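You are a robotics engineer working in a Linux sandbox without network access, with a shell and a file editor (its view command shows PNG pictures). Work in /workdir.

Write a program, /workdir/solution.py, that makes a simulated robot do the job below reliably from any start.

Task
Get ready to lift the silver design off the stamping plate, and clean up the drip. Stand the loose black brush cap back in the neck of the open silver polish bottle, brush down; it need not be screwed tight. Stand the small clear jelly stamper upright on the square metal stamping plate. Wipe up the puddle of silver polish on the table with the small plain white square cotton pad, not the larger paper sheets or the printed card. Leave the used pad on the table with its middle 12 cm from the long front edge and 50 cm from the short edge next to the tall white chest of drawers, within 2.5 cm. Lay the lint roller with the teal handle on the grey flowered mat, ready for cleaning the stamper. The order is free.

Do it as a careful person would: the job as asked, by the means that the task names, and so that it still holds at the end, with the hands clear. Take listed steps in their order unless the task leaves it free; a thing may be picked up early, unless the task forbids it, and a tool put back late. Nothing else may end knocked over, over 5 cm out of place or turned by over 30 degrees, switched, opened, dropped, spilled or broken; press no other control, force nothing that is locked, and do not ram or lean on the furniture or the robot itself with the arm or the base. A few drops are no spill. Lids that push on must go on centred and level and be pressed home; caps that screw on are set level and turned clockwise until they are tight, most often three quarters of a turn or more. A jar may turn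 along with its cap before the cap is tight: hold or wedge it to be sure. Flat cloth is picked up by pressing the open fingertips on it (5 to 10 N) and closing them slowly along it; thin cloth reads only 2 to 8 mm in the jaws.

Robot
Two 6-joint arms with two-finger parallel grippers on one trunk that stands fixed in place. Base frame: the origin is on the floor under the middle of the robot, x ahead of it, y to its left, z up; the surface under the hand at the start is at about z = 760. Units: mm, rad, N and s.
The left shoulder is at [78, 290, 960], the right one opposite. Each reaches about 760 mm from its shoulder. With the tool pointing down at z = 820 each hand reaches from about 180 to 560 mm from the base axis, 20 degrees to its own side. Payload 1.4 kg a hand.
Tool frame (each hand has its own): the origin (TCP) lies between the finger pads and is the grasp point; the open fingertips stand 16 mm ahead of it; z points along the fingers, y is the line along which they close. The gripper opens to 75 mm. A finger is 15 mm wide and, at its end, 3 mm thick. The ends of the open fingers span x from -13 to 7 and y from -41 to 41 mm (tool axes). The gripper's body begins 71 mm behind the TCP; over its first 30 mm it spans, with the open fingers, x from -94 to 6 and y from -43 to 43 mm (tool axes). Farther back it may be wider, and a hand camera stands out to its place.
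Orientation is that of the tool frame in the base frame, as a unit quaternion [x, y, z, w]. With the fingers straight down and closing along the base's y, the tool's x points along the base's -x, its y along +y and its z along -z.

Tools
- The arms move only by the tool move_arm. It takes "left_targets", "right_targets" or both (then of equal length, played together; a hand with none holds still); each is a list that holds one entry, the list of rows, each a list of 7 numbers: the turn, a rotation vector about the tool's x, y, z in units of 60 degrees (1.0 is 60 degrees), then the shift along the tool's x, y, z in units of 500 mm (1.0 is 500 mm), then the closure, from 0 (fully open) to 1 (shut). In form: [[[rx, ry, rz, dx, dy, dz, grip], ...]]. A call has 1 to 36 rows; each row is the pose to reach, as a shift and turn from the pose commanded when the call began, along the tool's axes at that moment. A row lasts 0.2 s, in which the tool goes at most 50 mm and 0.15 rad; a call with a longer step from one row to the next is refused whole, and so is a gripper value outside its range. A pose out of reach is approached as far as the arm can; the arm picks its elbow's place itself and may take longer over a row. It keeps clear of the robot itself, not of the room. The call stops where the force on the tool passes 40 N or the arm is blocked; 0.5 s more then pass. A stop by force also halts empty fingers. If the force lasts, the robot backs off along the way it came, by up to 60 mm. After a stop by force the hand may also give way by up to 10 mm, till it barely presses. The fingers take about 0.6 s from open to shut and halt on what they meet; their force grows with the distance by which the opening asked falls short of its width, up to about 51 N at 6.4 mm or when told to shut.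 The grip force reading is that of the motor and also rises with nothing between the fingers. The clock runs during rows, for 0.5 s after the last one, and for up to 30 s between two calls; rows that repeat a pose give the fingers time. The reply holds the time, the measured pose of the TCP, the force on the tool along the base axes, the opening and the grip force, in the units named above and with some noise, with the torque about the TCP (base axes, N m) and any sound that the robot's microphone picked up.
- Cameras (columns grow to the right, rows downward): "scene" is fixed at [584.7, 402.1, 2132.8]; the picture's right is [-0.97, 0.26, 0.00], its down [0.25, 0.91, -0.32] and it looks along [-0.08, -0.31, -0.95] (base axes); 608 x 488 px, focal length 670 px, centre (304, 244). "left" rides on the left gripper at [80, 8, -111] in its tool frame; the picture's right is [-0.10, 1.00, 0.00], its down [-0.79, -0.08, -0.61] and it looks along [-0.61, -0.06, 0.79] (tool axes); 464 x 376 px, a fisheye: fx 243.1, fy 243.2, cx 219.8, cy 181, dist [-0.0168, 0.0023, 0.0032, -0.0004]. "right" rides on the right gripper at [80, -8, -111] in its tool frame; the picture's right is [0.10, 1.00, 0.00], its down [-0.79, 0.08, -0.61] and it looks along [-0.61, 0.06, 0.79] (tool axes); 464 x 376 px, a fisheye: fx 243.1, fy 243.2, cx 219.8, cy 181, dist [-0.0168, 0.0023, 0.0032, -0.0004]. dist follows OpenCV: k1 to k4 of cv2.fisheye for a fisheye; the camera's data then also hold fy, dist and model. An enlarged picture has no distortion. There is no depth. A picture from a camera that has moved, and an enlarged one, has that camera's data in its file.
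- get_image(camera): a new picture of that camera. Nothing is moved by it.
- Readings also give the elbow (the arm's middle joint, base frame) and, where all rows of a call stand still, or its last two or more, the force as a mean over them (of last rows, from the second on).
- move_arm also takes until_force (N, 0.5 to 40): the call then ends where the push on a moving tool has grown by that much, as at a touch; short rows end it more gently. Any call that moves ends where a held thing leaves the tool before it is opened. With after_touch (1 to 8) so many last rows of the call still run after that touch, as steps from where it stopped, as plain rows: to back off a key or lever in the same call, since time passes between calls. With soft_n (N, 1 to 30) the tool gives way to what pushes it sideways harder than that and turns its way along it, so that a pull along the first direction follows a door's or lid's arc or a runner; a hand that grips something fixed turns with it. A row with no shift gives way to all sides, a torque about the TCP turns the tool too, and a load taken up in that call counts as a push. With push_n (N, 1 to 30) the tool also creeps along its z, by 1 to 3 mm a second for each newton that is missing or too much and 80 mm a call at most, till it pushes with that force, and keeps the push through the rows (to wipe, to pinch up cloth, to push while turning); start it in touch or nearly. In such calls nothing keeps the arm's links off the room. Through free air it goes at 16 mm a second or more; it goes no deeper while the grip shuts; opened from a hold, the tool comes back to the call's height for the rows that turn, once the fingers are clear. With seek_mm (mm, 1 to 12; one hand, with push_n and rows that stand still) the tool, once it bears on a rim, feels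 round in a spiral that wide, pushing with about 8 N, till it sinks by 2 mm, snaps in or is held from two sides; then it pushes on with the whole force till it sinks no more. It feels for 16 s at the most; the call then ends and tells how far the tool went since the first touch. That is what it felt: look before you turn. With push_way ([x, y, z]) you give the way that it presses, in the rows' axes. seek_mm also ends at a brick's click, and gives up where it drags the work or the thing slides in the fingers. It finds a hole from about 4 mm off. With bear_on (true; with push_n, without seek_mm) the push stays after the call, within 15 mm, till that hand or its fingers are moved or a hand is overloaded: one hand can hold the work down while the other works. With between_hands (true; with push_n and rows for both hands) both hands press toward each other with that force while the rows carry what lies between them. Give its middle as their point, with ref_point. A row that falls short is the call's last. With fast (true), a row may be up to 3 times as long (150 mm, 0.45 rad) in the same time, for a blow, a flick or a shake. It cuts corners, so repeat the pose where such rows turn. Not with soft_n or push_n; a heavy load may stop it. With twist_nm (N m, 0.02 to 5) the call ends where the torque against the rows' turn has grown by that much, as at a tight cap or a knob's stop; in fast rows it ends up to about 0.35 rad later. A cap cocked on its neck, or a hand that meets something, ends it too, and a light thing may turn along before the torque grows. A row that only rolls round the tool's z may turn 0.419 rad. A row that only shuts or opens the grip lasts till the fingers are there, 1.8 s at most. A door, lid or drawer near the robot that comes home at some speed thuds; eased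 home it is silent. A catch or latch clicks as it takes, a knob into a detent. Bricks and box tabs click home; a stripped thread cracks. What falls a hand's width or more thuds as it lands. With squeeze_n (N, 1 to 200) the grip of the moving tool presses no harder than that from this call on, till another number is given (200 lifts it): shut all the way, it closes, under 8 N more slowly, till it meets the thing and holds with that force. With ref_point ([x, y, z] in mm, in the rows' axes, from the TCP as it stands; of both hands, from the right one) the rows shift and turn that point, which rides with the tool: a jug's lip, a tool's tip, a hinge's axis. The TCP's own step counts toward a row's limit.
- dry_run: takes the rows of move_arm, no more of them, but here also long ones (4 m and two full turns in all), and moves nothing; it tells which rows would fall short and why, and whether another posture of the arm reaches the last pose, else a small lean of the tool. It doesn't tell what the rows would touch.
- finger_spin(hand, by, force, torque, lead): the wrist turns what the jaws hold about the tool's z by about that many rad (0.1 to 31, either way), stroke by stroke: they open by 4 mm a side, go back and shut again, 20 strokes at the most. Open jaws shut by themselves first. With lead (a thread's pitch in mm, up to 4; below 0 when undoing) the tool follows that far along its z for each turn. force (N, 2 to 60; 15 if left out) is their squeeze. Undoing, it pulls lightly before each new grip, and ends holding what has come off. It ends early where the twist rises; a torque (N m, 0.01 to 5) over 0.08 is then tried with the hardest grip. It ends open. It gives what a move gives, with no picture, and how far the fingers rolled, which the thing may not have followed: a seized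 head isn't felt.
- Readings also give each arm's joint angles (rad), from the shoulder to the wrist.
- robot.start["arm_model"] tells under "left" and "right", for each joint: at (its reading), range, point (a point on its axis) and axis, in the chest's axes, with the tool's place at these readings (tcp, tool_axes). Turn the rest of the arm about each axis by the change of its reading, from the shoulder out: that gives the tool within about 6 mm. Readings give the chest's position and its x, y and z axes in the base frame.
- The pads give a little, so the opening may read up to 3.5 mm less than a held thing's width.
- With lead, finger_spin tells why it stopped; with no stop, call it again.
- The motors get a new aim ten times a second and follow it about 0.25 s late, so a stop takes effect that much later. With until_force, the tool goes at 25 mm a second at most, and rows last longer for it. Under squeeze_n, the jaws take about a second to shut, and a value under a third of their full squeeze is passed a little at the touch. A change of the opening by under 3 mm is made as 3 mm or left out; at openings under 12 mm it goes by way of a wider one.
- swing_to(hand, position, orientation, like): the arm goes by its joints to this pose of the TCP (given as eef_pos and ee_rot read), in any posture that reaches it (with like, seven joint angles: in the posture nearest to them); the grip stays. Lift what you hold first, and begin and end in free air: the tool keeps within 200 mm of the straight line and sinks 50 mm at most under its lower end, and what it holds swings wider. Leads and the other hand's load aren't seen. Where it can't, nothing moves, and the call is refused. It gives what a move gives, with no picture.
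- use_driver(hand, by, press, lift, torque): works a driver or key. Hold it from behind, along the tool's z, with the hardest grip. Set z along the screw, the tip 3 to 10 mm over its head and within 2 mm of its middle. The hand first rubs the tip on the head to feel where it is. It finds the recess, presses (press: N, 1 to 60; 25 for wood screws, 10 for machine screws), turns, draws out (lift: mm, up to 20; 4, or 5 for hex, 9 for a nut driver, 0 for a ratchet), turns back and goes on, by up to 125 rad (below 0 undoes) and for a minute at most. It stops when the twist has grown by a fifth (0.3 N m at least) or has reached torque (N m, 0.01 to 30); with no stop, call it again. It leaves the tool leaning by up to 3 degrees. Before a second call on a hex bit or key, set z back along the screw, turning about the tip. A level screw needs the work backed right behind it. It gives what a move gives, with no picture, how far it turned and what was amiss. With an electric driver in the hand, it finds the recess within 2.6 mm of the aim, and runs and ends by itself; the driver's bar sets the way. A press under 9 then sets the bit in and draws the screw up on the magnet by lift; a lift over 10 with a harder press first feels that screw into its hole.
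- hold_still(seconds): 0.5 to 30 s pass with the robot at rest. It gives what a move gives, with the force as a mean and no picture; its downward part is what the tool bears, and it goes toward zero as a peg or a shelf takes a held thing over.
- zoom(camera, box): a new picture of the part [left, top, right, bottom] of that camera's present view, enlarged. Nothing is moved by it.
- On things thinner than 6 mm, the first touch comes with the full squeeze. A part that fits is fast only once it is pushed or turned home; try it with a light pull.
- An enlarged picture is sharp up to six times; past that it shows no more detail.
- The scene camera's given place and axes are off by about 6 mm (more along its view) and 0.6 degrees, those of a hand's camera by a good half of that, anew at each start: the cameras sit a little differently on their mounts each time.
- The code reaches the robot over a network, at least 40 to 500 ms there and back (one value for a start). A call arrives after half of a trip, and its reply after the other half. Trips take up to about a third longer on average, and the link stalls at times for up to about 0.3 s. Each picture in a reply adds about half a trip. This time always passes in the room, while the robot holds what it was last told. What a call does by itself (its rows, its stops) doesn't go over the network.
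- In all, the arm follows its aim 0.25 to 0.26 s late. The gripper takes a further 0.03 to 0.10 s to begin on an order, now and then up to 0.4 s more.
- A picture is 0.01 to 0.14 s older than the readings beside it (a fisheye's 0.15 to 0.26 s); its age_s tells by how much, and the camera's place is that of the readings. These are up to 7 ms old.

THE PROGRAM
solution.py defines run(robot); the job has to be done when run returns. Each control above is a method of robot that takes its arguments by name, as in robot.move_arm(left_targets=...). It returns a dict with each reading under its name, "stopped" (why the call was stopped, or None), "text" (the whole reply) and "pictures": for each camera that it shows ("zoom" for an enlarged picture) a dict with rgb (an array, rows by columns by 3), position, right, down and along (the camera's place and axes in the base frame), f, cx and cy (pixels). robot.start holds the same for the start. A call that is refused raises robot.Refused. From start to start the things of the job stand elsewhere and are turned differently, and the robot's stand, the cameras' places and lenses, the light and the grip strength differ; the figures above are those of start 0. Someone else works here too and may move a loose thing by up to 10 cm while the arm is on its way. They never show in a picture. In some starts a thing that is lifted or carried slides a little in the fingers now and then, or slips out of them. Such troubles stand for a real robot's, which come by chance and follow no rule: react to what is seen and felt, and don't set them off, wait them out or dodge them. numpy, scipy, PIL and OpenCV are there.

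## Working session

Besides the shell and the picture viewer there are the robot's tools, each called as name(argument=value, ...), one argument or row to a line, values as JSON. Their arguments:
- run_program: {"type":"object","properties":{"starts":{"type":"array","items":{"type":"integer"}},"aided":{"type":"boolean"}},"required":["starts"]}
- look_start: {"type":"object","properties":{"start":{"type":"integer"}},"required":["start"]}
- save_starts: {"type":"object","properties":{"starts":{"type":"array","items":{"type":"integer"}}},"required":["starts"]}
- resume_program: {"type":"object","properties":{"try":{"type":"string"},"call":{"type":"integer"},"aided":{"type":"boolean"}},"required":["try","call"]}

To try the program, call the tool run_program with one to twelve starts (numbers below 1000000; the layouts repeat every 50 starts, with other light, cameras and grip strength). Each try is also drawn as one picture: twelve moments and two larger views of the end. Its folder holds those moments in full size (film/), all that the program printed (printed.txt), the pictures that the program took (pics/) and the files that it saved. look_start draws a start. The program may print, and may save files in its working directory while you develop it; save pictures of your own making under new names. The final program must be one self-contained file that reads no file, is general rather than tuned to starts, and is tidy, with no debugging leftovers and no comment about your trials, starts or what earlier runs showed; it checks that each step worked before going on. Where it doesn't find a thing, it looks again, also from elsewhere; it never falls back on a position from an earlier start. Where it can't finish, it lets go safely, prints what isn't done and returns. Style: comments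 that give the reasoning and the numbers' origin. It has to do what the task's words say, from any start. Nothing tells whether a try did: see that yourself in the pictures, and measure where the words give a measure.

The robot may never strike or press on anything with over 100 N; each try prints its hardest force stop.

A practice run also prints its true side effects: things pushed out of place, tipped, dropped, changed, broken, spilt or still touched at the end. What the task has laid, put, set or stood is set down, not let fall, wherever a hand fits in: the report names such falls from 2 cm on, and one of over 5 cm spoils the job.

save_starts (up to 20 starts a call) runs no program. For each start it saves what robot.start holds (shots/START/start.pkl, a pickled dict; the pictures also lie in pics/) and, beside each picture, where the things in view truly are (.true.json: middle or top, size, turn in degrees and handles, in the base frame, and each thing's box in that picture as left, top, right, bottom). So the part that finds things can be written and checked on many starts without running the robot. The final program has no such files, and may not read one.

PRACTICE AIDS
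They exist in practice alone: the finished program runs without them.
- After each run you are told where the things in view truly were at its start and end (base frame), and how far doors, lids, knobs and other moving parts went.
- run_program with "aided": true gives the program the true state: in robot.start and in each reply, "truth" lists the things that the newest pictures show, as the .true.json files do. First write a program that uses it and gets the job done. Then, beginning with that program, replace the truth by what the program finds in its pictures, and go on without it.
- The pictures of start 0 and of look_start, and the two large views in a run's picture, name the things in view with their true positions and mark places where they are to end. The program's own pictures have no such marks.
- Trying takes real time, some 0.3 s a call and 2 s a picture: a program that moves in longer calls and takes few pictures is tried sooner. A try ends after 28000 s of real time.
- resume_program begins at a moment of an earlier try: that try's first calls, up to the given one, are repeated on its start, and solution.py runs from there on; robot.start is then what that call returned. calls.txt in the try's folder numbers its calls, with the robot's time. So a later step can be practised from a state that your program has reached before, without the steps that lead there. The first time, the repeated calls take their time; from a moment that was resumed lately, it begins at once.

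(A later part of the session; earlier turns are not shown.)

run_program(
  starts=[244,245,246,247,248,249,252,256,265,284,488,489],
)

```text
start 244: the program ran to its end; ended at 739 s after 535 calls; force stops 0; side effects: none; picture: runs/074_start244/film.png
truly, at the start (base frame, mm): polish brush cap middle [591.0, -14.0, 770.0], turned 32.0 degrees; silver stamping polish middle [518.0, -13.0, 785.0], turned -7.0 degrees; jelly stamper middle [635.0, 89.0, 784.0], turned -123.0 degrees; penguin stamping plate middle [589.0, 12.0, 762.0], turned 127.0 degrees; cotton pad middle [350.0, -150.0, 761.0], its own corners [[319.0, -127.0, 761.0], [327.0, -181.0, 761.0], [381.0, -173.0, 761.0], [373.0, -119.0, 761.0]], 100% lying open; table front strip top [305.0, 0.0, 760.0], turned -90.0 degrees; lint roller middle [296.0, 282.0, 783.0], turned -136.0 degrees; flowered work mat middle [598.0, 0.0, 761.0], turned -90.0 degrees; sticky roll middle [260.0, 246.0, 783.0], turned to -0.0 degrees (shut 0.0, open 360.0); practice nail on the grey stand middle [483.0, 115.0, 778.0], turned -78.0 degrees; practice nail on the white stand middle [490.0, 170.0, 778.0], turned -95.0 degrees; polish brush cap middle [505.0, -255.0, 798.0], turned -115.0 degrees; practice nail on the pink stand middle [500.0, 255.0, 777.0], turned -86.0 degrees; practice nail on the black stand middle [550.0, 175.0, 778.0], turned -104.0 degrees; blue stamping polish middle [505.0, -255.0, 783.0], turned -115.0 degrees; polish brush cap middle [515.0, -315.0, 798.0], turned -101.0 degrees
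truly, at the end (base frame, mm): polish brush cap middle [519.0, -15.0, 804.0], turned 96.0 degrees; silver stamping polish middle [519.0, -15.0, 785.0], turned -7.0 degrees; jelly stamper middle [586.0, 13.0, 785.0], turned -115.0 degrees; penguin stamping plate middle [589.0, 13.0, 762.0], turned 126.0 degrees; cotton pad middle [300.0, -254.0, 761.0], its own corners [[268.0, -232.0, 761.0], [277.0, -285.0, 761.0], [331.0, -277.0, 761.0], [322.0, -223.0, 761.0]], 100% lying open; table front strip top [305.0, 0.0, 760.0], turned -90.0 degrees; lint roller middle [559.0, 93.0, 784.0], turned 45.0 degrees; flowered work mat middle [597.0, 1.0, 761.0], turned -90.0 degrees; polish brush cap middle [520.0, -380.0, 798.0], turned -59.0 degrees
truly, parts that move: sticky roll turns from 0 (shut) to 360 (open) degrees: -0 at the start, -0.4 to 0.6 on the way, 0.6 at the end; jelly stamper head slides from 0 (shut) to 4 (open) mm: -0 at the start, -0 to -0 on the way, -0 at the end
All steps are done.

start 245: the program ran to its end; ended at 628 s after 404 calls; force stops 0; side effects: none; picture: runs/074_start245/film.png
truly, at the start (base frame, mm): polish brush cap middle [641.0, -14.0, 770.0], turned 32.0 degrees; silver stamping polish middle [548.0, 2.0, 785.0], turned 72.0 degrees; jelly stamper middle [724.0, 164.0, 784.0], turned -50.0 degrees; penguin stamping plate middle [639.0, 12.0, 762.0], turned 127.0 degrees; cotton pad middle [400.0, -150.0, 761.0], its own corners [[369.0, -127.0, 761.0], [377.0, -181.0, 761.0], [431.0, -173.0, 761.0], [423.0, -119.0, 761.0]], 100% lying open; table front strip top [355.0, 0.0, 760.0], turned -90.0 degrees; lint roller middle [271.0, 269.0, 783.0], turned -87.0 degrees; flowered work mat middle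 [648.0, 0.0, 761.0], turned -90.0 degrees; sticky roll middle [273.0, 217.0, 783.0], turned to -0.0 degrees (shut 0.0, open 360.0); practice nail on the grey stand middle [533.0, 115.0, 778.0], turned -78.0 degrees; practice nail on the white stand middle [540.0, 170.0, 778.0], turned -95.0 degrees; practice nail on the pink stand middle [550.0, 255.0, 777.0], turned -86.0 degrees; practice nail on the black stand middle [600.0, 175.0, 778.0], turned -104.0 degrees; polish brush cap middle [555.0, -255.0, 798.0], turned -115.0 degrees; practice nail on the yellow stand middle [555.0, 315.0, 777.0], turned -68.0 degrees; practice nail on the green stand middle [610.0, 255.0, 777.0], turned -77.0 degrees
truly, at the end (base frame, mm): polish brush cap middle [549.0, 2.0, 804.0], turned 101.0 degrees; silver stamping polish middle [549.0, 2.0, 785.0], turned 72.0 degrees; jelly stamper middle [638.0, 12.0, 785.0], turned -35.0 degrees; penguin stamping plate middle [640.0, 12.0, 762.0], turned 127.0 degrees; cotton pad middle [353.0, -253.0, 761.0], its own corners [[320.0, -232.0, 761.0], [331.0, -286.0, 761.0], [385.0, -274.0, 761.0], [374.0, -221.0, 761.0]], 100% lying open; table front strip top [355.0, 0.0, 760.0], turned -90.0 degrees; lint roller middle [650.0, 102.0, 784.0], turned 23.0 degrees; flowered work mat middle [648.0, 1.0, 761.0], turned -90.0 degrees
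truly, parts that move: sticky roll turns from 0 (shut) to 360 (open) degrees: -0 at the start, -1.2 to 0.6 on the way, -0.2 at the end; jelly stamper head slides from 0 (shut) to 4 (open) mm: -0 at the start, -0 to -0 on the way, -0 at the end; dryer fan turns from 0 (shut) to 360 (open) degrees: 0 at the start, 0 to 0 on the way, 0 at the end
All steps are done.

start 246: the program ran to its end; ended at 899 s after 624 calls; force stops 0; side effects: none; picture: runs/074_start246/film.png
truly, at the start (base frame, mm): polish brush cap middle [541.0, 35.0, 770.0], turned 32.0 degrees; silver stamping polish middle [448.0, 45.0, 785.0], turned 73.0 degrees; jelly stamper middle [595.0, 162.0, 784.0], turned 112.0 degrees; penguin stamping plate middle [539.0, 62.0, 762.0], turned 126.0 degrees; cotton pad middle [300.0, -100.0, 761.0], its own corners [[269.0, -77.0, 761.0], [277.0, -131.0, 761.0], [331.0, -123.0, 761.0], [323.0, -69.0, 761.0]], 100% lying open; table front strip top [255.0, 50.0, 760.0], turned -90.0 degrees; lint roller middle [298.0, 400.0, 783.0], turned 34.0 degrees; flowered work mat middle [548.0, 50.0, 761.0], turned -90.0 degrees; polish brush cap middle [455.0, -205.0, 798.0], turned -115.0 degrees; practice nail on the grey stand middle [433.0, 165.0, 778.0], turned -78.0 degrees; blue stamping polish middle [455.0, -205.0, 783.0], turned -115.0 degrees; practice nail on the white stand middle [440.0, 220.0, 778.0], turned -95.0 degrees; polish brush cap middle [465.0, -265.0, 798.0], turned -101.0 degrees; polish brush cap middle [525.0, -210.0, 798.0], turned -87.0 degrees; white stamping polish middle [465.0, -265.0, 783.0], turned -101.0 degrees; scraper card middle [549.0, -39.0, 762.0], turned -93.0 degrees
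truly, at the end (base frame, mm): polish brush cap middle [450.0, 41.0, 804.0], turned 22.0 degrees; silver stamping polish middle [450.0, 41.0, 785.0], turned 75.0 degrees; jelly stamper middle [540.0, 58.0, 785.0], turned 104.0 degrees; penguin stamping plate middle [541.0, 57.0, 762.0], turned 126.0 degrees; cotton pad middle [250.0, -202.0, 761.0], its own corners [[219.0, -178.0, 761.0], [226.0, -233.0, 761.0], [280.0, -226.0, 761.0], [273.0, -172.0, 761.0]], 100% lying open; table front strip top [255.0, 50.0, 760.0], turned -90.0 degrees; lint roller middle [546.0, 156.0, 784.0], turned 28.0 degrees; flowered work mat middle [550.0, 45.0, 761.0], turned -90.0 degrees; practice nail on the yellow stand middle [455.0, 365.0, 777.0], turned -68.0 degrees; polish brush cap middle [470.0, -330.0, 798.0], turned -59.0 degrees; clean-up brush middle [465.0, 473.0, 764.0], turned 3.0 degrees; dotting tool middle [462.0, 431.0, 764.0], turned -4.0 degrees; practice nail on the pink stand middle [450.0, 305.0, 777.0], turned -86.0 degrees; gel polish bottle middle [470.0, -330.0, 783.0], turned -59.0 degrees; polish brush cap middle [465.0, -265.0, 798.0], turned -101.0 degrees
truly, parts that move: sticky roll turns from 0 (shut) to 360 (open) degrees: -0 at the start, -4.2 to 0.8 on the way, 0 at the end; jelly stamper head slides from 0 (shut) to 4 (open) mm: -0 at the start, -0 to -0 on the way, -0 at the end
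Could not lay the lint roller on the mat this time: the lint roller is nowhere to be seen
Could not lay the lint roller on the mat this time: the lint roller is nowhere to be seen
Could not lay the lint roller on the mat this time: the lint roller is nowhere to be seen
Could not lay the lint roller on the mat this time: the lint roller is nowhere to be seen
Could not lay the lint roller on the mat this time: the lint roller is nowhere to be seen
Not done: lay the lint roller on the mat

start 247: the program ran to its end; ended at 651 s after 492 calls; force stops 0; side effects: none; picture: runs/074_start247/film.png
truly, at the start (base frame, mm): polish brush cap middle [541.0, 35.0, 770.0], turned 32.0 degrees; silver stamping polish middle [437.0, -82.0, 785.0], turned -158.0 degrees; jelly stamper middle [673.0, 181.0, 784.0], turned 1.0 degrees; penguin stamping plate middle [539.0, 62.0, 762.0], turned 126.0 degrees; cotton pad middle [300.0, -100.0, 761.0], its own corners [[269.0, -77.0, 761.0], [277.0, -131.0, 761.0], [331.0, -123.0, 761.0], [323.0, -69.0, 761.0]], 100% lying open; table front strip top [255.0, 50.0, 760.0], turned -90.0 degrees; lint roller middle [367.0, 406.0, 783.0], turned -84.0 degrees; flowered work mat middle [548.0, 50.0, 761.0], turned -90.0 degrees; practice nail on the grey stand middle [433.0, 165.0, 778.0], turned -78.0 degrees; practice nail on the white stand middle [440.0, 220.0, 778.0], turned -95.0 degrees; sticky roll middle [372.0, 355.0, 783.0], turned to -0.0 degrees (shut 0.0, open 360.0); practice nail on the pink stand middle [450.0, 305.0, 777.0], turned -86.0 degrees; practice nail on the black stand middle [500.0, 225.0, 778.0], turned -104.0 degrees; polish brush cap middle [455.0, -205.0, 798.0], turned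 -115.0 degrees; blue stamping polish middle [455.0, -205.0, 783.0], turned -115.0 degrees; practice nail on the yellow stand middle [455.0, 365.0, 777.0], turned -68.0 degrees
truly, at the end (base frame, mm): polish brush cap middle [436.0, -85.0, 804.0], turned -125.0 degrees; silver stamping polish middle [436.0, -85.0, 785.0], turned -156.0 degrees; jelly stamper middle [541.0, 63.0, 785.0], turned 1.0 degrees; penguin stamping plate middle [539.0, 62.0, 762.0], turned 126.0 degrees; cotton pad middle [249.0, -204.0, 761.0], its own corners [[246.0, -166.0, 761.0], [211.0, -208.0, 761.0], [252.0, -243.0, 761.0], [288.0, -202.0, 761.0]], 100% lying open; table front strip top [255.0, 50.0, 760.0], turned -90.0 degrees; lint roller middle [537.0, 159.0, 784.0], turned -142.0 degrees; flowered work mat middle [548.0, 50.0, 761.0], turned -90.0 degrees; practice nail on the yellow stand middle [455.0, 365.0, 777.0], turned -68.0 degrees; clean-up brush middle [465.0, 473.0, 764.0], turned 3.0 degrees; dotting tool middle [462.0, 431.0, 764.0], turned -4.0 degrees; polish brush cap middle [470.0, -330.0, 798.0], turned -59.0 degrees; practice nail on the pink stand middle [450.0, 305.0, 777.0], turned -86.0 degrees
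truly, parts that move: sticky roll turns from 0 (shut) to 360 (open) degrees: -0 at the start, -0 to 2 on the way, 1.1 at the end; jelly stamper head slides from 0 (shut) to 4 (open) mm: -0 at the start, -0 to -0 on the way, -0 at the end; dryer fan turns from 0 (shut) to 360 (open) degrees: 0 at the start, 0 to 0 on the way, 0 at the end
Could not wipe up the puddle this time: the cotton pad is not where it was
All steps are done.

start 248: the program ran to its end; ended at 834 s after 493 calls; force stops 0; side effects: none; picture: runs/074_start248/film.png
truly, at the start (base frame, mm): polish brush cap middle [591.0, 35.0, 770.0], turned 32.0 degrees; silver stamping polish middle [513.0, -80.0, 785.0], turned 0.0 degrees; jelly stamper middle [692.0, 242.0, 784.0], turned -166.0 degrees; penguin stamping plate middle [589.0, 62.0, 762.0], turned 126.0 degrees; cotton pad middle [350.0, -100.0, 761.0], its own corners [[319.0, -77.0, 761.0], [327.0, -131.0, 761.0], [381.0, -123.0, 761.0], [373.0, -69.0, 761.0]], 100% lying open; table front strip top [305.0, 50.0, 760.0], turned -90.0 degrees; lint roller middle [283.0, 231.0, 783.0], turned 169.0 degrees; flowered work mat middle [598.0, 50.0, 761.0], turned -90.0 degrees; sticky roll middle [232.0, 241.0, 783.0], turned to -0.0 degrees (shut 0.0, open 360.0); polish brush cap middle [505.0, -205.0, 798.0], turned -115.0 degrees; blue stamping polish middle [505.0, -205.0, 783.0], turned -115.0 degrees; polish brush cap middle [515.0, -265.0, 798.0], turned -101.0 degrees; polish brush cap middle [575.0, -210.0, 798.0], turned -87.0 degrees; white stamping polish middle [515.0, -265.0, 783.0], turned -101.0 degrees; polish brush cap middle [520.0, -330.0, 798.0], turned -59.0 degrees; practice nail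 on the grey stand middle [483.0, 165.0, 778.0], turned -78.0 degrees
truly, at the end (base frame, mm): polish brush cap middle [514.0, -79.0, 804.0], turned -39.0 degrees; silver stamping polish middle [514.0, -79.0, 785.0], turned 6.0 degrees; jelly stamper middle [591.0, 62.0, 785.0], turned 179.0 degrees; penguin stamping plate middle [591.0, 62.0, 762.0], turned 127.0 degrees; cotton pad middle [298.0, -200.0, 761.0], its own corners [[278.0, -168.0, 761.0], [266.0, -221.0, 761.0], [320.0, -232.0, 761.0], [330.0, -178.0, 761.0]], 100% lying open; table front strip top [305.0, 50.0, 760.0], turned -90.0 degrees; lint roller middle [563.0, 144.0, 784.0], turned 46.0 degrees; flowered work mat middle [598.0, 50.0, 761.0], turned -90.0 degrees
truly, parts that move: sticky roll turns from 0 (shut) to 360 (open) degrees: -0 at the start, -1.2 to -0 on the way, -1.2 at the end; jelly stamper head slides from 0 (shut) to 4 (open) mm: -0 at the start, -0 to -0 on the way, -0 at the end; dryer fan turns from 0 (shut) to 360 (open) degrees: 0 at the start, 0 to 0 on the way, 0 at the end; dryer power key slides from 0 (shut) to 2 (open) mm: -0 at the start, -0 to -0 on the way, -0 at the end
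All steps are done.

start 249: the program ran to its end; ended at 738 s after 565 calls; force stops 0; side effects: plate was pushed out of place; picture: runs/074_start249/film.png
truly, at the start (base frame, mm): polish brush cap middle [591.0, 85.0, 770.0], turned 32.0 degrees; silver stamping polish middle [520.0, 116.0, 785.0], turned 53.0 degrees; jelly stamper middle [719.0, 210.0, 784.0], turned -82.0 degrees; penguin stamping plate middle [589.0, 112.0, 762.0], turned 126.0 degrees; cotton pad middle [350.0, -50.0, 761.0], its own corners [[319.0, -27.0, 761.0], [327.0, -81.0, 761.0], [381.0, -73.0, 761.0], [373.0, -19.0, 761.0]], 100% lying open; table front strip top [305.0, 100.0, 760.0], turned -90.0 degrees; lint roller middle [275.0, 304.0, 783.0], turned 33.0 degrees; flowered work mat middle [598.0, 100.0, 761.0], turned -90.0 degrees; sticky roll middle [318.0, 332.0, 783.0], turned to -0.0 degrees (shut 0.0, open 360.0); practice nail on the grey stand middle [483.0, 215.0, 778.0], turned -78.0 degrees; practice nail on the white stand middle [490.0, 270.0, 778.0], turned -95.0 degrees; polish brush cap middle [505.0, -155.0, 798.0], turned -115.0 degrees; practice nail on the pink stand middle [500.0, 355.0, 777.0], turned -86.0 degrees; blue stamping polish middle [505.0, -155.0, 783.0], turned -115.0 degrees; practice nail on the black stand middle [550.0, 275.0, 778.0], turned -104.0 degrees; polish brush cap middle [515.0, -215.0, 798.0], turned -101.0 degrees
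truly, at the end (base frame, mm): polish brush cap middle [488.0, 113.0, 804.0], turned 64.0 degrees; silver stamping polish middle [488.0, 113.0, 785.0], turned 65.0 degrees; jelly stamper middle [535.0, 110.0, 785.0], turned -82.0 degrees; penguin stamping plate middle [532.0, 110.0, 762.0], turned 98.0 degrees; cotton pad middle [303.0, -159.0, 761.0], its own corners [[273.0, -135.0, 761.0], [280.0, -189.0, 761.0], [333.0, -183.0, 761.0], [327.0, -128.0, 761.0]], 100% lying open; table front strip top [305.0, 100.0, 760.0], turned -90.0 degrees; lint roller middle [588.0, 215.0, 784.0], turned 28.0 degrees; flowered work mat middle [597.0, 101.0, 761.0], turned -90.0 degrees
truly, parts that move: sticky roll turns from 0 (shut) to 360 (open) degrees: -0 at the start, -8.8 to -0 on the way, -8.5 at the end; jelly stamper head slides from 0 (shut) to 4 (open) mm: -0 at the start, -0 to -0 on the way, -0 at the end; dryer fan turns from 0 (shut) to 360 (open) degrees: 0 at the start, 0 to 0 on the way, 0 at the end
All steps are done.

start 252: the program ran to its end; ended at 544 s after 417 calls; force stops 0; side effects: none; picture: runs/074_start252/film.png
truly, at the start (base frame, mm): polish brush cap middle [641.0, -15.0, 770.0], turned 32.0 degrees; silver stamping polish middle [572.0, -12.0, 785.0], turned 156.0 degrees; jelly stamper middle [662.0, 178.0, 784.0], turned -6.0 degrees; penguin stamping plate middle [639.0, 12.0, 762.0], turned 126.0 degrees; cotton pad middle [400.0, -150.0, 761.0], its own corners [[369.0, -127.0, 761.0], [377.0, -181.0, 761.0], [431.0, -173.0, 761.0], [423.0, -119.0, 761.0]], 100% lying open; table front strip top [355.0, 0.0, 760.0], turned -90.0 degrees; lint roller middle [353.0, 170.0, 783.0], turned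 -140.0 degrees; flowered work mat middle [648.0, 0.0, 761.0], turned -90.0 degrees; sticky roll middle [314.0, 137.0, 783.0], turned to -0.0 degrees (shut 0.0, open 360.0); practice nail on the grey stand middle [533.0, 115.0, 778.0], turned -78.0 degrees; polish brush cap middle [555.0, -255.0, 798.0], turned -115.0 degrees; practice nail on the white stand middle [540.0, 170.0, 778.0], turned -95.0 degrees; blue stamping polish middle [555.0, -255.0, 783.0], turned -115.0 degrees; practice nail on the pink stand middle [550.0, 255.0, 777.0], turned -86.0 degrees; polish brush cap middle [565.0, -315.0, 798.0], turned -101.0 degrees; practice nail on the black stand middle [600.0, 175.0, 778.0], turned -104.0 degrees
truly, at the end (base frame, mm): polish brush cap middle [572.0, -12.0, 804.0], turned 110.0 degrees; silver stamping polish middle [572.0, -12.0, 785.0], turned 156.0 degrees; jelly stamper middle [640.0, 11.0, 785.0], turned -14.0 degrees; penguin stamping plate middle [639.0, 12.0, 762.0], turned 127.0 degrees; cotton pad middle [352.0, -253.0, 761.0], its own corners [[320.0, -232.0, 761.0], [330.0, -285.0, 761.0], [384.0, -275.0, 761.0], [373.0, -221.0, 761.0]], 100% lying open; table front strip top [355.0, 0.0, 760.0], turned -90.0 degrees; lint roller middle [622.0, 94.0, 784.0], turned 36.0 degrees; flowered work mat middle [648.0, 0.0, 761.0], turned -90.0 degrees
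truly, parts that move: sticky roll turns from 0 (shut) to 360 (open) degrees: -0 at the start, -0.5 to -0 on the way, -0.5 at the end; jelly stamper head slides from 0 (shut) to 4 (open) mm: -0 at the start, -0 to -0 on the way, -0 at the end
All steps are done.

start 256: the program ran to its end; ended at 738 s after 593 calls; force stops 0; side effects: none; picture: runs/074_start256/film.png
truly, at the start (base frame, mm): polish brush cap middle [591.0, 35.0, 770.0], turned 32.0 degrees; silver stamping polish middle [516.0, 60.0, 785.0], turned 91.0 degrees; jelly stamper middle [595.0, 154.0, 784.0], turned -146.0 degrees; penguin stamping plate middle [589.0, 62.0, 762.0], turned 126.0 degrees; cotton pad middle [350.0, -100.0, 761.0], its own corners [[319.0, -77.0, 761.0], [327.0, -131.0, 761.0], [381.0, -123.0, 761.0], [373.0, -69.0, 761.0]], 100% lying open; table front strip top [305.0, 50.0, 760.0], turned -90.0 degrees; lint roller middle [353.0, 393.0, 783.0], turned -154.0 degrees; flowered work mat middle [598.0, 50.0, 761.0], turned -90.0 degrees; polish brush cap middle [505.0, -205.0, 798.0], turned -115.0 degrees; practice nail on the grey stand middle [483.0, 165.0, 778.0], turned -78.0 degrees; blue stamping polish middle [505.0, -205.0, 783.0], turned -115.0 degrees; polish brush cap middle [515.0, -265.0, 798.0], turned -101.0 degrees; practice nail on the white stand middle [490.0, 220.0, 778.0], turned -95.0 degrees; sticky roll middle [306.0, 370.0, 783.0], turned to -0.0 degrees (shut 0.0, open 360.0); polish brush cap middle [575.0, -210.0, 798.0], turned -87.0 degrees; white stamping polish middle [515.0, -265.0, 783.0], turned -101.0 degrees
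truly, at the end (base frame, mm): polish brush cap middle [515.0, 62.0, 804.0], turned 101.0 degrees; silver stamping polish middle [515.0, 62.0, 785.0], turned 91.0 degrees; jelly stamper middle [587.0, 67.0, 785.0], turned 177.0 degrees; penguin stamping plate middle [589.0, 64.0, 762.0], turned 127.0 degrees; cotton pad middle [306.0, -206.0, 761.0], its own corners [[275.0, -183.0, 761.0], [283.0, -237.0, 761.0], [337.0, -228.0, 761.0], [329.0, -175.0, 761.0]], 100% lying open; table front strip top [305.0, 50.0, 760.0], turned -90.0 degrees; lint roller middle [588.0, 162.0, 784.0], turned -149.0 degrees; flowered work mat middle [598.0, 53.0, 761.0], turned -90.0 degrees
truly, parts that move: sticky roll turns from 0 (shut) to 360 (open) degrees: -0 at the start, -0 to 1.4 on the way, 1.2 at the end; jelly stamper head slides from 0 (shut) to 4 (open) mm: -0 at the start, -0 to -0 on the way, -0 at the end
Could not stand the stamper on the plate this time: the stamper is not where it was
All steps are done.

start 265: the program ran to its end; ended at 744 s after 635 calls; force stops 0; side effects: none; picture: runs/074_start265/film.png
truly, at the start (base frame, mm): polish brush cap middle [641.0, -14.0, 770.0], turned 32.0 degrees; silver stamping polish middle [532.0, 2.0, 785.0], turned 110.0 degrees; jelly stamper middle [652.0, 117.0, 784.0], turned 176.0 degrees; penguin stamping plate middle [639.0, 12.0, 762.0], turned 127.0 degrees; cotton pad middle [400.0, -150.0, 761.0], its own corners [[369.0, -127.0, 761.0], [377.0, -181.0, 761.0], [431.0, -173.0, 761.0], [423.0, -119.0, 761.0]], 100% lying open; table front strip top [355.0, 0.0, 760.0], turned -90.0 degrees; lint roller middle [385.0, 185.0, 783.0], turned 93.0 degrees; flowered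 work mat middle [648.0, 0.0, 761.0], turned -90.0 degrees; sticky roll middle [382.0, 237.0, 783.0], turned to -0.0 degrees (shut 0.0, open 360.0); practice nail on the grey stand middle [533.0, 115.0, 778.0], turned -78.0 degrees; practice nail on the white stand middle [540.0, 170.0, 778.0], turned -95.0 degrees; practice nail on the pink stand middle [550.0, 255.0, 777.0], turned -86.0 degrees; practice nail on the black stand middle [600.0, 175.0, 778.0], turned -104.0 degrees; practice nail on the yellow stand middle [555.0, 315.0, 777.0], turned -68.0 degrees; practice nail on the green stand middle [610.0, 255.0, 777.0], turned -77.0 degrees; polish brush cap middle [555.0, -255.0, 798.0], turned -115.0 degrees
truly, at the end (base frame, mm): polish brush cap middle [530.0, 3.0, 804.0], turned -7.0 degrees; silver stamping polish middle [530.0, 3.0, 785.0], turned 118.0 degrees; jelly stamper middle [637.0, 13.0, 785.0], turned 139.0 degrees; penguin stamping plate middle [640.0, 12.0, 762.0], turned 127.0 degrees; cotton pad middle [351.0, -254.0, 761.0], its own corners [[318.0, -234.0, 761.0], [330.0, -287.0, 761.0], [384.0, -274.0, 761.0], [371.0, -221.0, 761.0]], 100% lying open; table front strip top [355.0, 0.0, 760.0], turned -90.0 degrees; lint roller middle [622.0, 90.0, 784.0], turned 31.0 degrees; flowered work mat middle [648.0, 0.0, 761.0], turned -90.0 degrees
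truly, parts that move: sticky roll turns from 0 (shut) to 360 (open) degrees: -0 at the start, -8.6 to -0 on the way, -3.9 at the end; jelly stamper head slides from 0 (shut) to 4 (open) mm: -0 at the start, -0 to -0 on the way, -0 at the end
All steps are done.

start 284: the program ran to its end; ended at 804 s after 517 calls; force stops 0; side effects: none; picture: runs/074_start284/film.png
truly, at the start (base frame, mm): polish brush cap middle [641.0, 35.0, 770.0], turned 32.0 degrees; silver stamping polish middle [545.0, -19.0, 785.0], turned 30.0 degrees; jelly stamper middle [710.0, 77.0, 784.0], turned 159.0 degrees; penguin stamping plate middle [639.0, 62.0, 762.0], turned 126.0 degrees; cotton pad middle [400.0, -100.0, 761.0], its own corners [[369.0, -77.0, 761.0], [377.0, -131.0, 761.0], [431.0, -123.0, 761.0], [423.0, -69.0, 761.0]], 100% lying open; table front strip top [355.0, 50.0, 760.0], turned -90.0 degrees; lint roller middle [392.0, 375.0, 783.0], turned 133.0 degrees; flowered work mat middle [648.0, 50.0, 761.0], turned -90.0 degrees; polish brush cap middle [555.0, -205.0, 798.0], turned -115.0 degrees; practice nail on the grey stand middle [533.0, 165.0, 778.0], turned -78.0 degrees; practice nail on the white stand middle [540.0, 220.0, 778.0], turned -95.0 degrees; blue stamping polish middle [555.0, -205.0, 783.0], turned -115.0 degrees; polish brush cap middle [565.0, -265.0, 798.0], turned -101.0 degrees; sticky roll middle [358.0, 412.0, 783.0], turned to -0.0 degrees (shut 0.0, open 360.0); white stamping polish middle [565.0, -265.0, 783.0], turned -101.0 degrees; practice nail on the pink stand middle [550.0, 305.0, 777.0], turned -86.0 degrees
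truly, at the end (base frame, mm): polish brush cap middle [545.0, -19.0, 804.0], turned -34.0 degrees; silver stamping polish middle [545.0, -19.0, 785.0], turned 32.0 degrees; jelly stamper middle [638.0, 62.0, 785.0], turned 167.0 degrees; penguin stamping plate middle [639.0, 62.0, 762.0], turned 126.0 degrees; cotton pad middle [354.0, -205.0, 761.0], its own corners [[328.0, -177.0, 761.0], [327.0, -232.0, 761.0], [381.0, -233.0, 761.0], [382.0, -178.0, 761.0]], 100% lying open; table front strip top [355.0, 50.0, 760.0], turned -90.0 degrees; lint roller middle [612.0, 136.0, 784.0], turned 45.0 degrees; flowered work mat middle [648.0, 50.0, 761.0], turned -90.0 degrees
truly, parts that move: sticky roll turns from 0 (shut) to 360 (open) degrees: -0 at the start, -1.1 to 3.5 on the way, -0.7 at the end; jelly stamper head slides from 0 (shut) to 4 (open) mm: -0 at the start, -0 to -0 on the way, -0 at the end
All steps are done.

start 488: the program ran to its end; ended at 790 s after 498 calls; force stops 0; side effects: none; picture: runs/074_start488/film.png
truly, at the start (base frame, mm): polish brush cap middle [655.0, -110.0, 770.0], turned -13.0 degrees; silver stamping polish middle [636.0, -2.0, 785.0], turned 70.0 degrees; jelly stamper middle [706.0, 13.0, 784.0], turned -173.0 degrees; penguin stamping plate middle [672.0, -90.0, 762.0], turned 82.0 degrees; cotton pad middle [389.0, -35.0, 761.0], its own corners [[383.0, 3.0, 761.0], [350.0, -41.0, 761.0], [394.0, -74.0, 761.0], [427.0, -30.0, 761.0]], 100% lying open; table front strip top [463.0, 103.0, 760.0], turned -135.0 degrees; lint roller middle [691.0, 373.0, 783.0], turned 146.0 degrees; flowered work mat middle [670.0, -105.0, 761.0], turned -135.0 degrees; polish brush cap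 middle [424.0, -219.0, 798.0], turned -160.0 degrees; polish brush cap middle [389.0, -269.0, 798.0], turned -146.0 degrees; polish brush cap middle [347.0, -318.0, 798.0], turned -104.0 degrees; blue stamping polish middle [424.0, -219.0, 783.0], turned -160.0 degrees; white stamping polish middle [389.0, -269.0, 783.0], turned -146.0 degrees; polish brush cap middle [470.0, -272.0, 798.0], turned -132.0 degrees; gel polish bottle middle [347.0, -318.0, 783.0], turned -104.0 degrees; polish brush cap middle [435.0, -322.0, 798.0], turned -118.0 degrees
truly, at the end (base frame, mm): polish brush cap middle [637.0, -5.0, 804.0], turned -59.0 degrees; jelly stamper middle [670.0, -90.0, 785.0], turned 157.0 degrees; penguin stamping plate middle [672.0, -90.0, 762.0], turned 81.0 degrees; cotton pad middle [280.0, -70.0, 761.0], its own corners [[273.0, -32.0, 761.0], [242.0, -77.0, 761.0], [286.0, -109.0, 761.0], [318.0, -64.0, 761.0]], 100% lying open; table front strip top [463.0, 103.0, 760.0], turned -135.0 degrees; lint roller middle [552.0, -128.0, 784.0], turned 67.0 degrees; flowered work mat middle [669.0, -104.0, 761.0], turned -135.0 degrees; remover bottle cap middle [311.0, -679.0, 888.0], turned -147.0 degrees; mixer power key middle [344.0, -520.0, 782.0], slid to -0.0 (shut 0.0, open 2.0); mixer cup middle [375.0, -559.0, 818.0], slid to -0.0 (shut 0.0, open 3.0); remover bottle middle [311.0, -679.0, 826.0], turned -147.0 degrees; vortex mixer middle [370.0, -554.0, 785.0], turned -135.0 degrees; polish brush cap middle [347.0, -318.0, 798.0], turned -104.0 degrees; gel polish bottle middle [347.0, -318.0, 783.0], turned -104.0 degrees; polish brush cap middle [389.0, -269.0, 798.0], turned -146.0 degrees; polish brush cap middle [435.0, -322.0, 798.0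], turned -118.0 degrees
truly, parts that move: mixer cup slides from 0 (shut) to 3 (open) mm: -0 at the start, -0 to -0 on the way, -0 at the end; mixer power key slides from 0 (shut) to 2 (open) mm: -0 at the start, -0 to -0 on the way, -0 at the end; jelly stamper head slides from 0 (shut) to 4 (open) mm: -0 at the start, -0 to -0 on the way, -0 at the end; dispenser lid turns from 0 (shut) to 125 (open) degrees: 0 at the start, 0 to 0 on the way, 0 at the end; sticky roll turns from 0 (shut) to 360 (open) degrees: -0 at the start, -9.8 to -0 on the way, -4.9 at the end
All steps are done.

start 489: the program ran to its end; ended at 840 s after 583 calls; force stops 0; side effects: none; picture: runs/074_start489/film.png
truly, at the start (base frame, mm): polish brush cap middle [655.0, -110.0, 770.0], turned -13.0 degrees; silver stamping polish middle [643.0, -7.0, 785.0], turned 62.0 degrees; jelly stamper middle [728.0, -13.0, 784.0], turned -117.0 degrees; penguin stamping plate middle [672.0, -90.0, 762.0], turned 82.0 degrees; cotton pad middle [389.0, -35.0, 761.0], its own corners [[383.0, 3.0, 761.0], [350.0, -41.0, 761.0], [394.0, -74.0, 761.0], [427.0, -30.0, 761.0]], 100% lying open; table front strip top [463.0, 103.0, 760.0], turned -135.0 degrees; lint roller middle [573.0, 288.0, 783.0], turned -72.0 degrees; flowered work mat middle [670.0, -105.0, 761.0], turned -135.0 degrees; polish brush cap middle [424.0, -219.0, 798.0], turned -160.0 degrees; polish brush cap middle [389.0, -269.0, 798.0], turned -146.0 degrees; polish brush cap middle [347.0, -318.0, 798.0], turned -104.0 degrees; blue stamping polish middle [424.0, -219.0, 783.0], turned -160.0 degrees; white stamping polish middle [389.0, -269.0, 783.0], turned -146.0 degrees; polish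 brush cap middle [470.0, -272.0, 798.0], turned -132.0 degrees; gel polish bottle middle [347.0, -318.0, 783.0], turned -104.0 degrees; polish brush cap middle [435.0, -322.0, 798.0], turned -118.0 degrees
truly, at the end (base frame, mm): polish brush cap middle [645.0, -8.0, 804.0], turned -82.0 degrees; silver stamping polish middle [645.0, -8.0, 785.0], turned 61.0 degrees; jelly stamper middle [672.0, -92.0, 785.0], turned -94.0 degrees; penguin stamping plate middle [673.0, -90.0, 762.0], turned 82.0 degrees; cotton pad middle [284.0, -71.0, 761.0], its own corners [[279.0, -33.0, 761.0], [245.0, -76.0, 761.0], [289.0, -108.0, 761.0], [322.0, -66.0, 761.0]], 100% lying open; table front strip top [463.0, 103.0, 760.0], turned -135.0 degrees; lint roller middle [552.0, -86.0, 784.0], turned -127.0 degrees; flowered work mat middle [671.0, -104.0, 761.0], turned -135.0 degrees; remover bottle cap middle [311.0, -679.0, 888.0], turned -147.0 degrees; mixer cup middle [375.0, -559.0, 818.0], slid to -0.0 (shut 0.0, open 3.0); remover bottle middle [311.0, -679.0, 826.0], turned -147.0 degrees; vortex mixer middle [370.0, -554.0, 785.0], turned -135.0 degrees; polish brush cap middle [347.0, -318.0, 798.0], turned -104.0 degrees; gel polish bottle middle [347.0, -318.0, 783.0], turned -104.0 degrees; polish brush cap middle [389.0, -269.0, 798.0], turned -146.0 degrees; polish brush cap middle [435.0, -322.0, 798.0], turned -118.0 degrees
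truly, parts that move: mixer cup slides from 0 (shut) to 3 (open) mm: -0 at the start, -0 to -0 on the way, -0 at the end; mixer power key slides from 0 (shut) to 2 (open) mm: -0 at the start, -0 to -0 on the way, -0 at the end; jelly stamper head slides from 0 (shut) to 4 (open) mm: -0 at the start, -0 to -0 on the way, -0 at the end; sticky roll turns from 0 (shut) to 360 (open) degrees: -0 at the start, -0 to 20.5 on the way, 20.5 at the end; dispenser lid turns from 0 (shut) to 125 (open) degrees: 0 at the start, 0 to 0 on the way, 0 at the end
All steps are done.
```

```bash
cd /workdir && ls runs/074_start249 runs/074_start249/film runs/074_start249/pics | head -120 && cat runs/074_start249/printed.txt | head -30 && wc -l runs/074_start249/calls.txt
```

```text
runs/074_start249:
calls.txt
film
film.png
pics
printed.txt
solution.py

runs/074_start249/film:
00_0s.png
01_29s.png
02_57s.png
03_103s.png
04_150s.png
05_209s.png
06_250s.png
07_354s.png
08_479s.png
09_601s.png
10_660s.png
11_738s.png

runs/074_start249/pics:
000_left.json
000_left.png
000_right.json
000_right.png
000_scene.json
000_scene.png
002_zoom.json
002_zoom.png
005_zoom.json
005_zoom.png
006_scene.json
006_scene.png
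010_scene.json
010_scene.png
011_zoom.json
011_zoom.png
012_zoom.json
012_zoom.png
013_zoom.json
013_zoom.png
014_zoom.json
014_zoom.png
015_zoom.json
015_zoom.png
016_zoom.json
016_zoom.png
020_right.json
020_right.png
024_right.json
024_right.png
028_right.json
028_right.png
032_right.json
032_right.png
038_left.json
038_left.png
042_left.json
042_left.png
046_left.json
046_left.png
050_left.json
050_left.png
053_scene.json
053_scene.png
054_zoom.json
054_zoom.png
055_zoom.json
055_zoom.png
056_zoom.json
056_zoom.png
057_zoom.json
057_zoom.png
058_zoom.json
058_zoom.png
059_zoom.json
059_zoom.png
060_zoom.json
060_zoom.png
061_zoom.json
061_zoom.png
062_zoom.json
062_zoom.png
063_zoom.json
063_zoom.png
064_zoom.json
064_zoom.png
065_zoom.json
065_zoom.png
069_left.json
069_left.png
070_zoom.json
070_zoom.png
074_left.json
074_left.png
075_zoom.json
075_zoom.png
078_left.json
078_left.png
082_left.json
082_left.png
085_left.json
085_left.png
089_left.json
089_left.png
094_left.json
094_left.png
095_zoom.json
095_zoom.png
099_left.json
099_left.png
102_left.json
102_left.png
103_zoom.json
103_zoom.png
106_left.json
106_left.png
110_left.json
All steps are done.
565 runs/074_start249/calls.txt
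```

View /workdir/runs/074_start249/film.png

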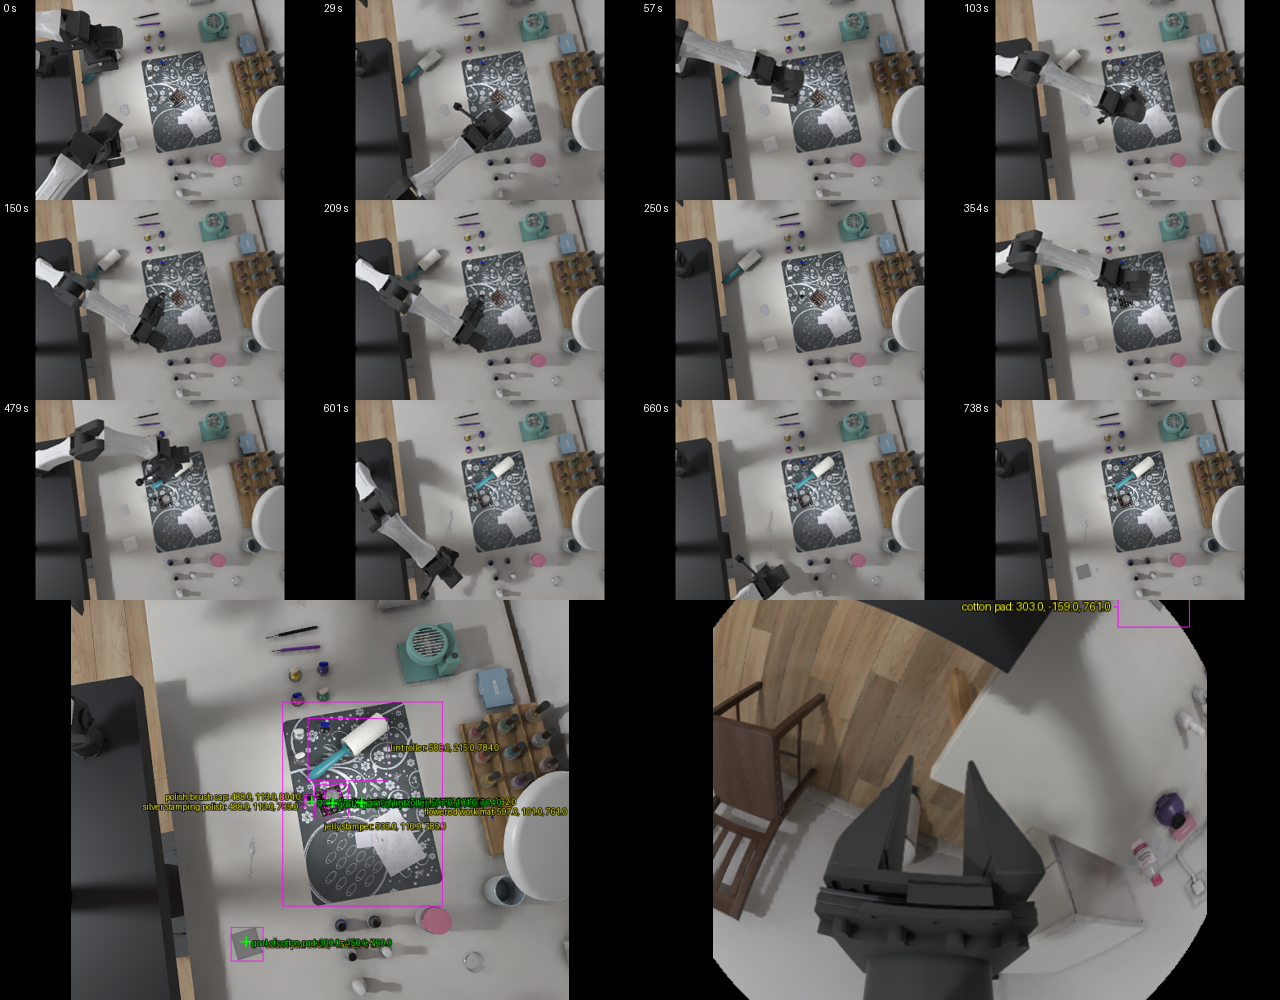

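```bash
cd /workdir && awk '{print}' runs/074_start249/calls.txt | sed -n 1,5p | cut -c1-220; grep -n "" runs/074_start249/calls.txt | awk -F'[: ]+' '{print}' | sed -n 205,400p | cut -c1-110 | awk 'NR%1==0' | head -200
```

```text
1 4.2 s move_arm
2 4.2 s zoom
3 7.6 s move_arm
4 7.6 s zoom
5 7.9 s get_image
205:205 249.5 s get_image
206:206 249.9 s zoom
207:207 250.0 s zoom
208:208 250.1 s zoom
209:209 250.2 s zoom
210:210 250.3 s zoom
211:211 250.4 s zoom
212:212 251.8 s zoom
213:213 251.9 s zoom
214:214 252.0 s zoom
215:215 252.1 s zoom
216:216 252.1 s zoom
217:217 252.2 s zoom
218:218 270.2 s move_arm
219:219 271.3 s hold_still
220:220 271.5 s get_image
221:221 271.8 s zoom
222:222 275.5 s move_arm
223:223 276.5 s hold_still
224:224 276.6 s get_image
225:225 276.9 s zoom
226:226 279.8 s move_arm
227:227 280.9 s hold_still
228:228 280.9 s get_image
229:229 283.0 s move_arm
230:230 284.1 s hold_still
231:231 284.2 s get_image
232:232 285.3 s move_arm
233:233 286.4 s hold_still
234:234 286.4 s get_image
235:235 288.0 s move_arm
236:236 289.1 s hold_still
237:237 289.1 s get_image
238:238 290.5 s move_arm
239:239 291.6 s hold_still
240:240 291.6 s get_image
241:241 293.0 s move_arm
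242:242 294.1 s hold_still
243:243 294.1 s get_image
244:244 296.9 s move_arm
245:245 298.0 s hold_still
246:246 298.0 s get_image
247:247 300.4 s move_arm
248:248 303.9 s move_arm
249:249 305.0 s hold_still
250:250 305.1 s get_image
251:251 305.6 s zoom
252:252 306.2 s get_image
253:253 308.2 s move_arm
254:254 309.3 s hold_still
255:255 309.3 s get_image
256:256 309.8 s zoom
257:257 312.5 s move_arm
258:258 313.6 s hold_still
259:259 313.6 s get_image
260:260 315.0 s move_arm
261:261 316.1 s hold_still
262:262 316.1 s get_image
263:263 318.1 s move_arm
264:264 319.2 s hold_still
265:265 319.2 s get_image
266:266 321.0 s move_arm
267:267 323.6 s move_arm
268:268 326.0 s move_arm
269:269 331.4 s move_arm
270:270 331.4 s get_image
271:271 331.6 s zoom
272:272 331.7 s zoom
273:273 331.8 s zoom
274:274 331.9 s zoom
275:275 332.0 s zoom
276:276 332.1 s zoom
277:277 333.6 s zoom
278:278 333.7 s zoom
279:279 333.8 s zoom
280:280 333.9 s zoom
281:281 333.9 s zoom
282:282 334.0 s zoom
283:283 353.6 s move_arm
284:284 354.6 s hold_still
285:285 354.7 s get_image
286:286 355.2 s zoom
287:287 359.2 s move_arm
288:288 360.2 s hold_still
289:289 360.3 s get_image
290:290 360.9 s zoom
291:291 363.6 s move_arm
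292:292 364.6 s hold_still
293:293 364.7 s get_image
294:294 366.7 s move_arm
295:295 367.8 s hold_still
296:296 367.9 s get_image
297:297 369.7 s move_arm
298:298 370.8 s hold_still
299:299 370.8 s get_image
300:300 373.8 s move_arm
301:301 374.9 s hold_still
302:302 375.0 s get_image
303:303 377.4 s move_arm
304:304 380.0 s move_arm
305:305 381.0 s hold_still
306:306 381.1 s get_image
307:307 381.8 s zoom
308:308 382.4 s get_image
309:309 384.0 s move_arm
310:310 385.1 s hold_still
311:311 385.1 s get_image
312:312 385.8 s zoom
313:313 388.1 s move_arm
314:314 389.2 s hold_still
315:315 389.2 s get_image
316:316 391.4 s move_arm
317:317 392.4 s hold_still
318:318 392.5 s get_image
319:319 394.5 s move_arm
320:320 397.0 s move_arm
321:321 399.4 s move_arm
322:322 404.8 s move_arm
323:323 404.8 s get_image
324:324 405.1 s zoom
325:325 405.2 s zoom
326:326 405.3 s zoom
327:327 405.4 s zoom
328:328 405.4 s zoom
329:329 405.6 s zoom
330:330 407.2 s zoom
331:331 407.3 s zoom
332:332 407.4 s zoom
333:333 407.5 s zoom
334:334 407.6 s zoom
335:335 407.6 s zoom
336:336 426.3 s move_arm
337:337 427.3 s hold_still
338:338 427.4 s get_image
339:339 427.5 s get_image
340:340 431.4 s move_arm
341:341 432.5 s hold_still
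342:342 432.6 s get_image
343:343 432.7 s get_image
344:344 435.1 s move_arm
345:345 436.2 s hold_still
346:346 436.2 s get_image
347:347 437.5 s move_arm
348:348 438.6 s hold_still
349:349 438.6 s get_image
350:350 439.8 s move_arm
351:351 440.9 s hold_still
352:352 441.0 s get_image
353:353 441.8 s move_arm
354:354 442.9 s hold_still
355:355 442.9 s get_image
356:356 443.8 s move_arm
357:357 444.8 s hold_still
358:358 444.9 s get_image
359:359 447.0 s move_arm
360:360 448.0 s hold_still
361:361 448.1 s get_image
362:362 453.5 s move_arm
363:363 458.9 s move_arm
364:364 460.0 s hold_still
365:365 460.0 s get_image
366:366 460.5 s zoom
367:367 468.5 s move_arm
368:368 471.7 s move_arm
369:369 472.7 s hold_still
370:370 472.8 s get_image
371:371 473.4 s zoom
372:372 475.8 s move_arm
373:373 476.8 s hold_still
374:374 476.9 s get_image
375:375 478.7 s move_arm
376:376 479.8 s hold_still
377:377 479.8 s get_image
378:378 482.0 s move_arm
379:379 483.0 s hold_still
380:380 483.1 s get_image
381:381 485.2 s move_arm
382:382 487.8 s move_arm
383:383 490.2 s move_arm
384:384 494.9 s move_arm
385:385 495.0 s get_image
386:386 495.2 s zoom
387:387 495.3 s zoom
388:388 495.4 s zoom
389:389 495.5 s zoom
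390:390 495.6 s zoom
391:391 495.7 s zoom
392:392 497.2 s zoom
393:393 497.3 s zoom
394:394 497.4 s zoom
395:395 497.5 s zoom
396:396 497.7 s zoom
397:397 497.8 s zoom
398:398 510.8 s get_image
399:399 514.5 s move_arm
400:400 515.5 s hold_still
```

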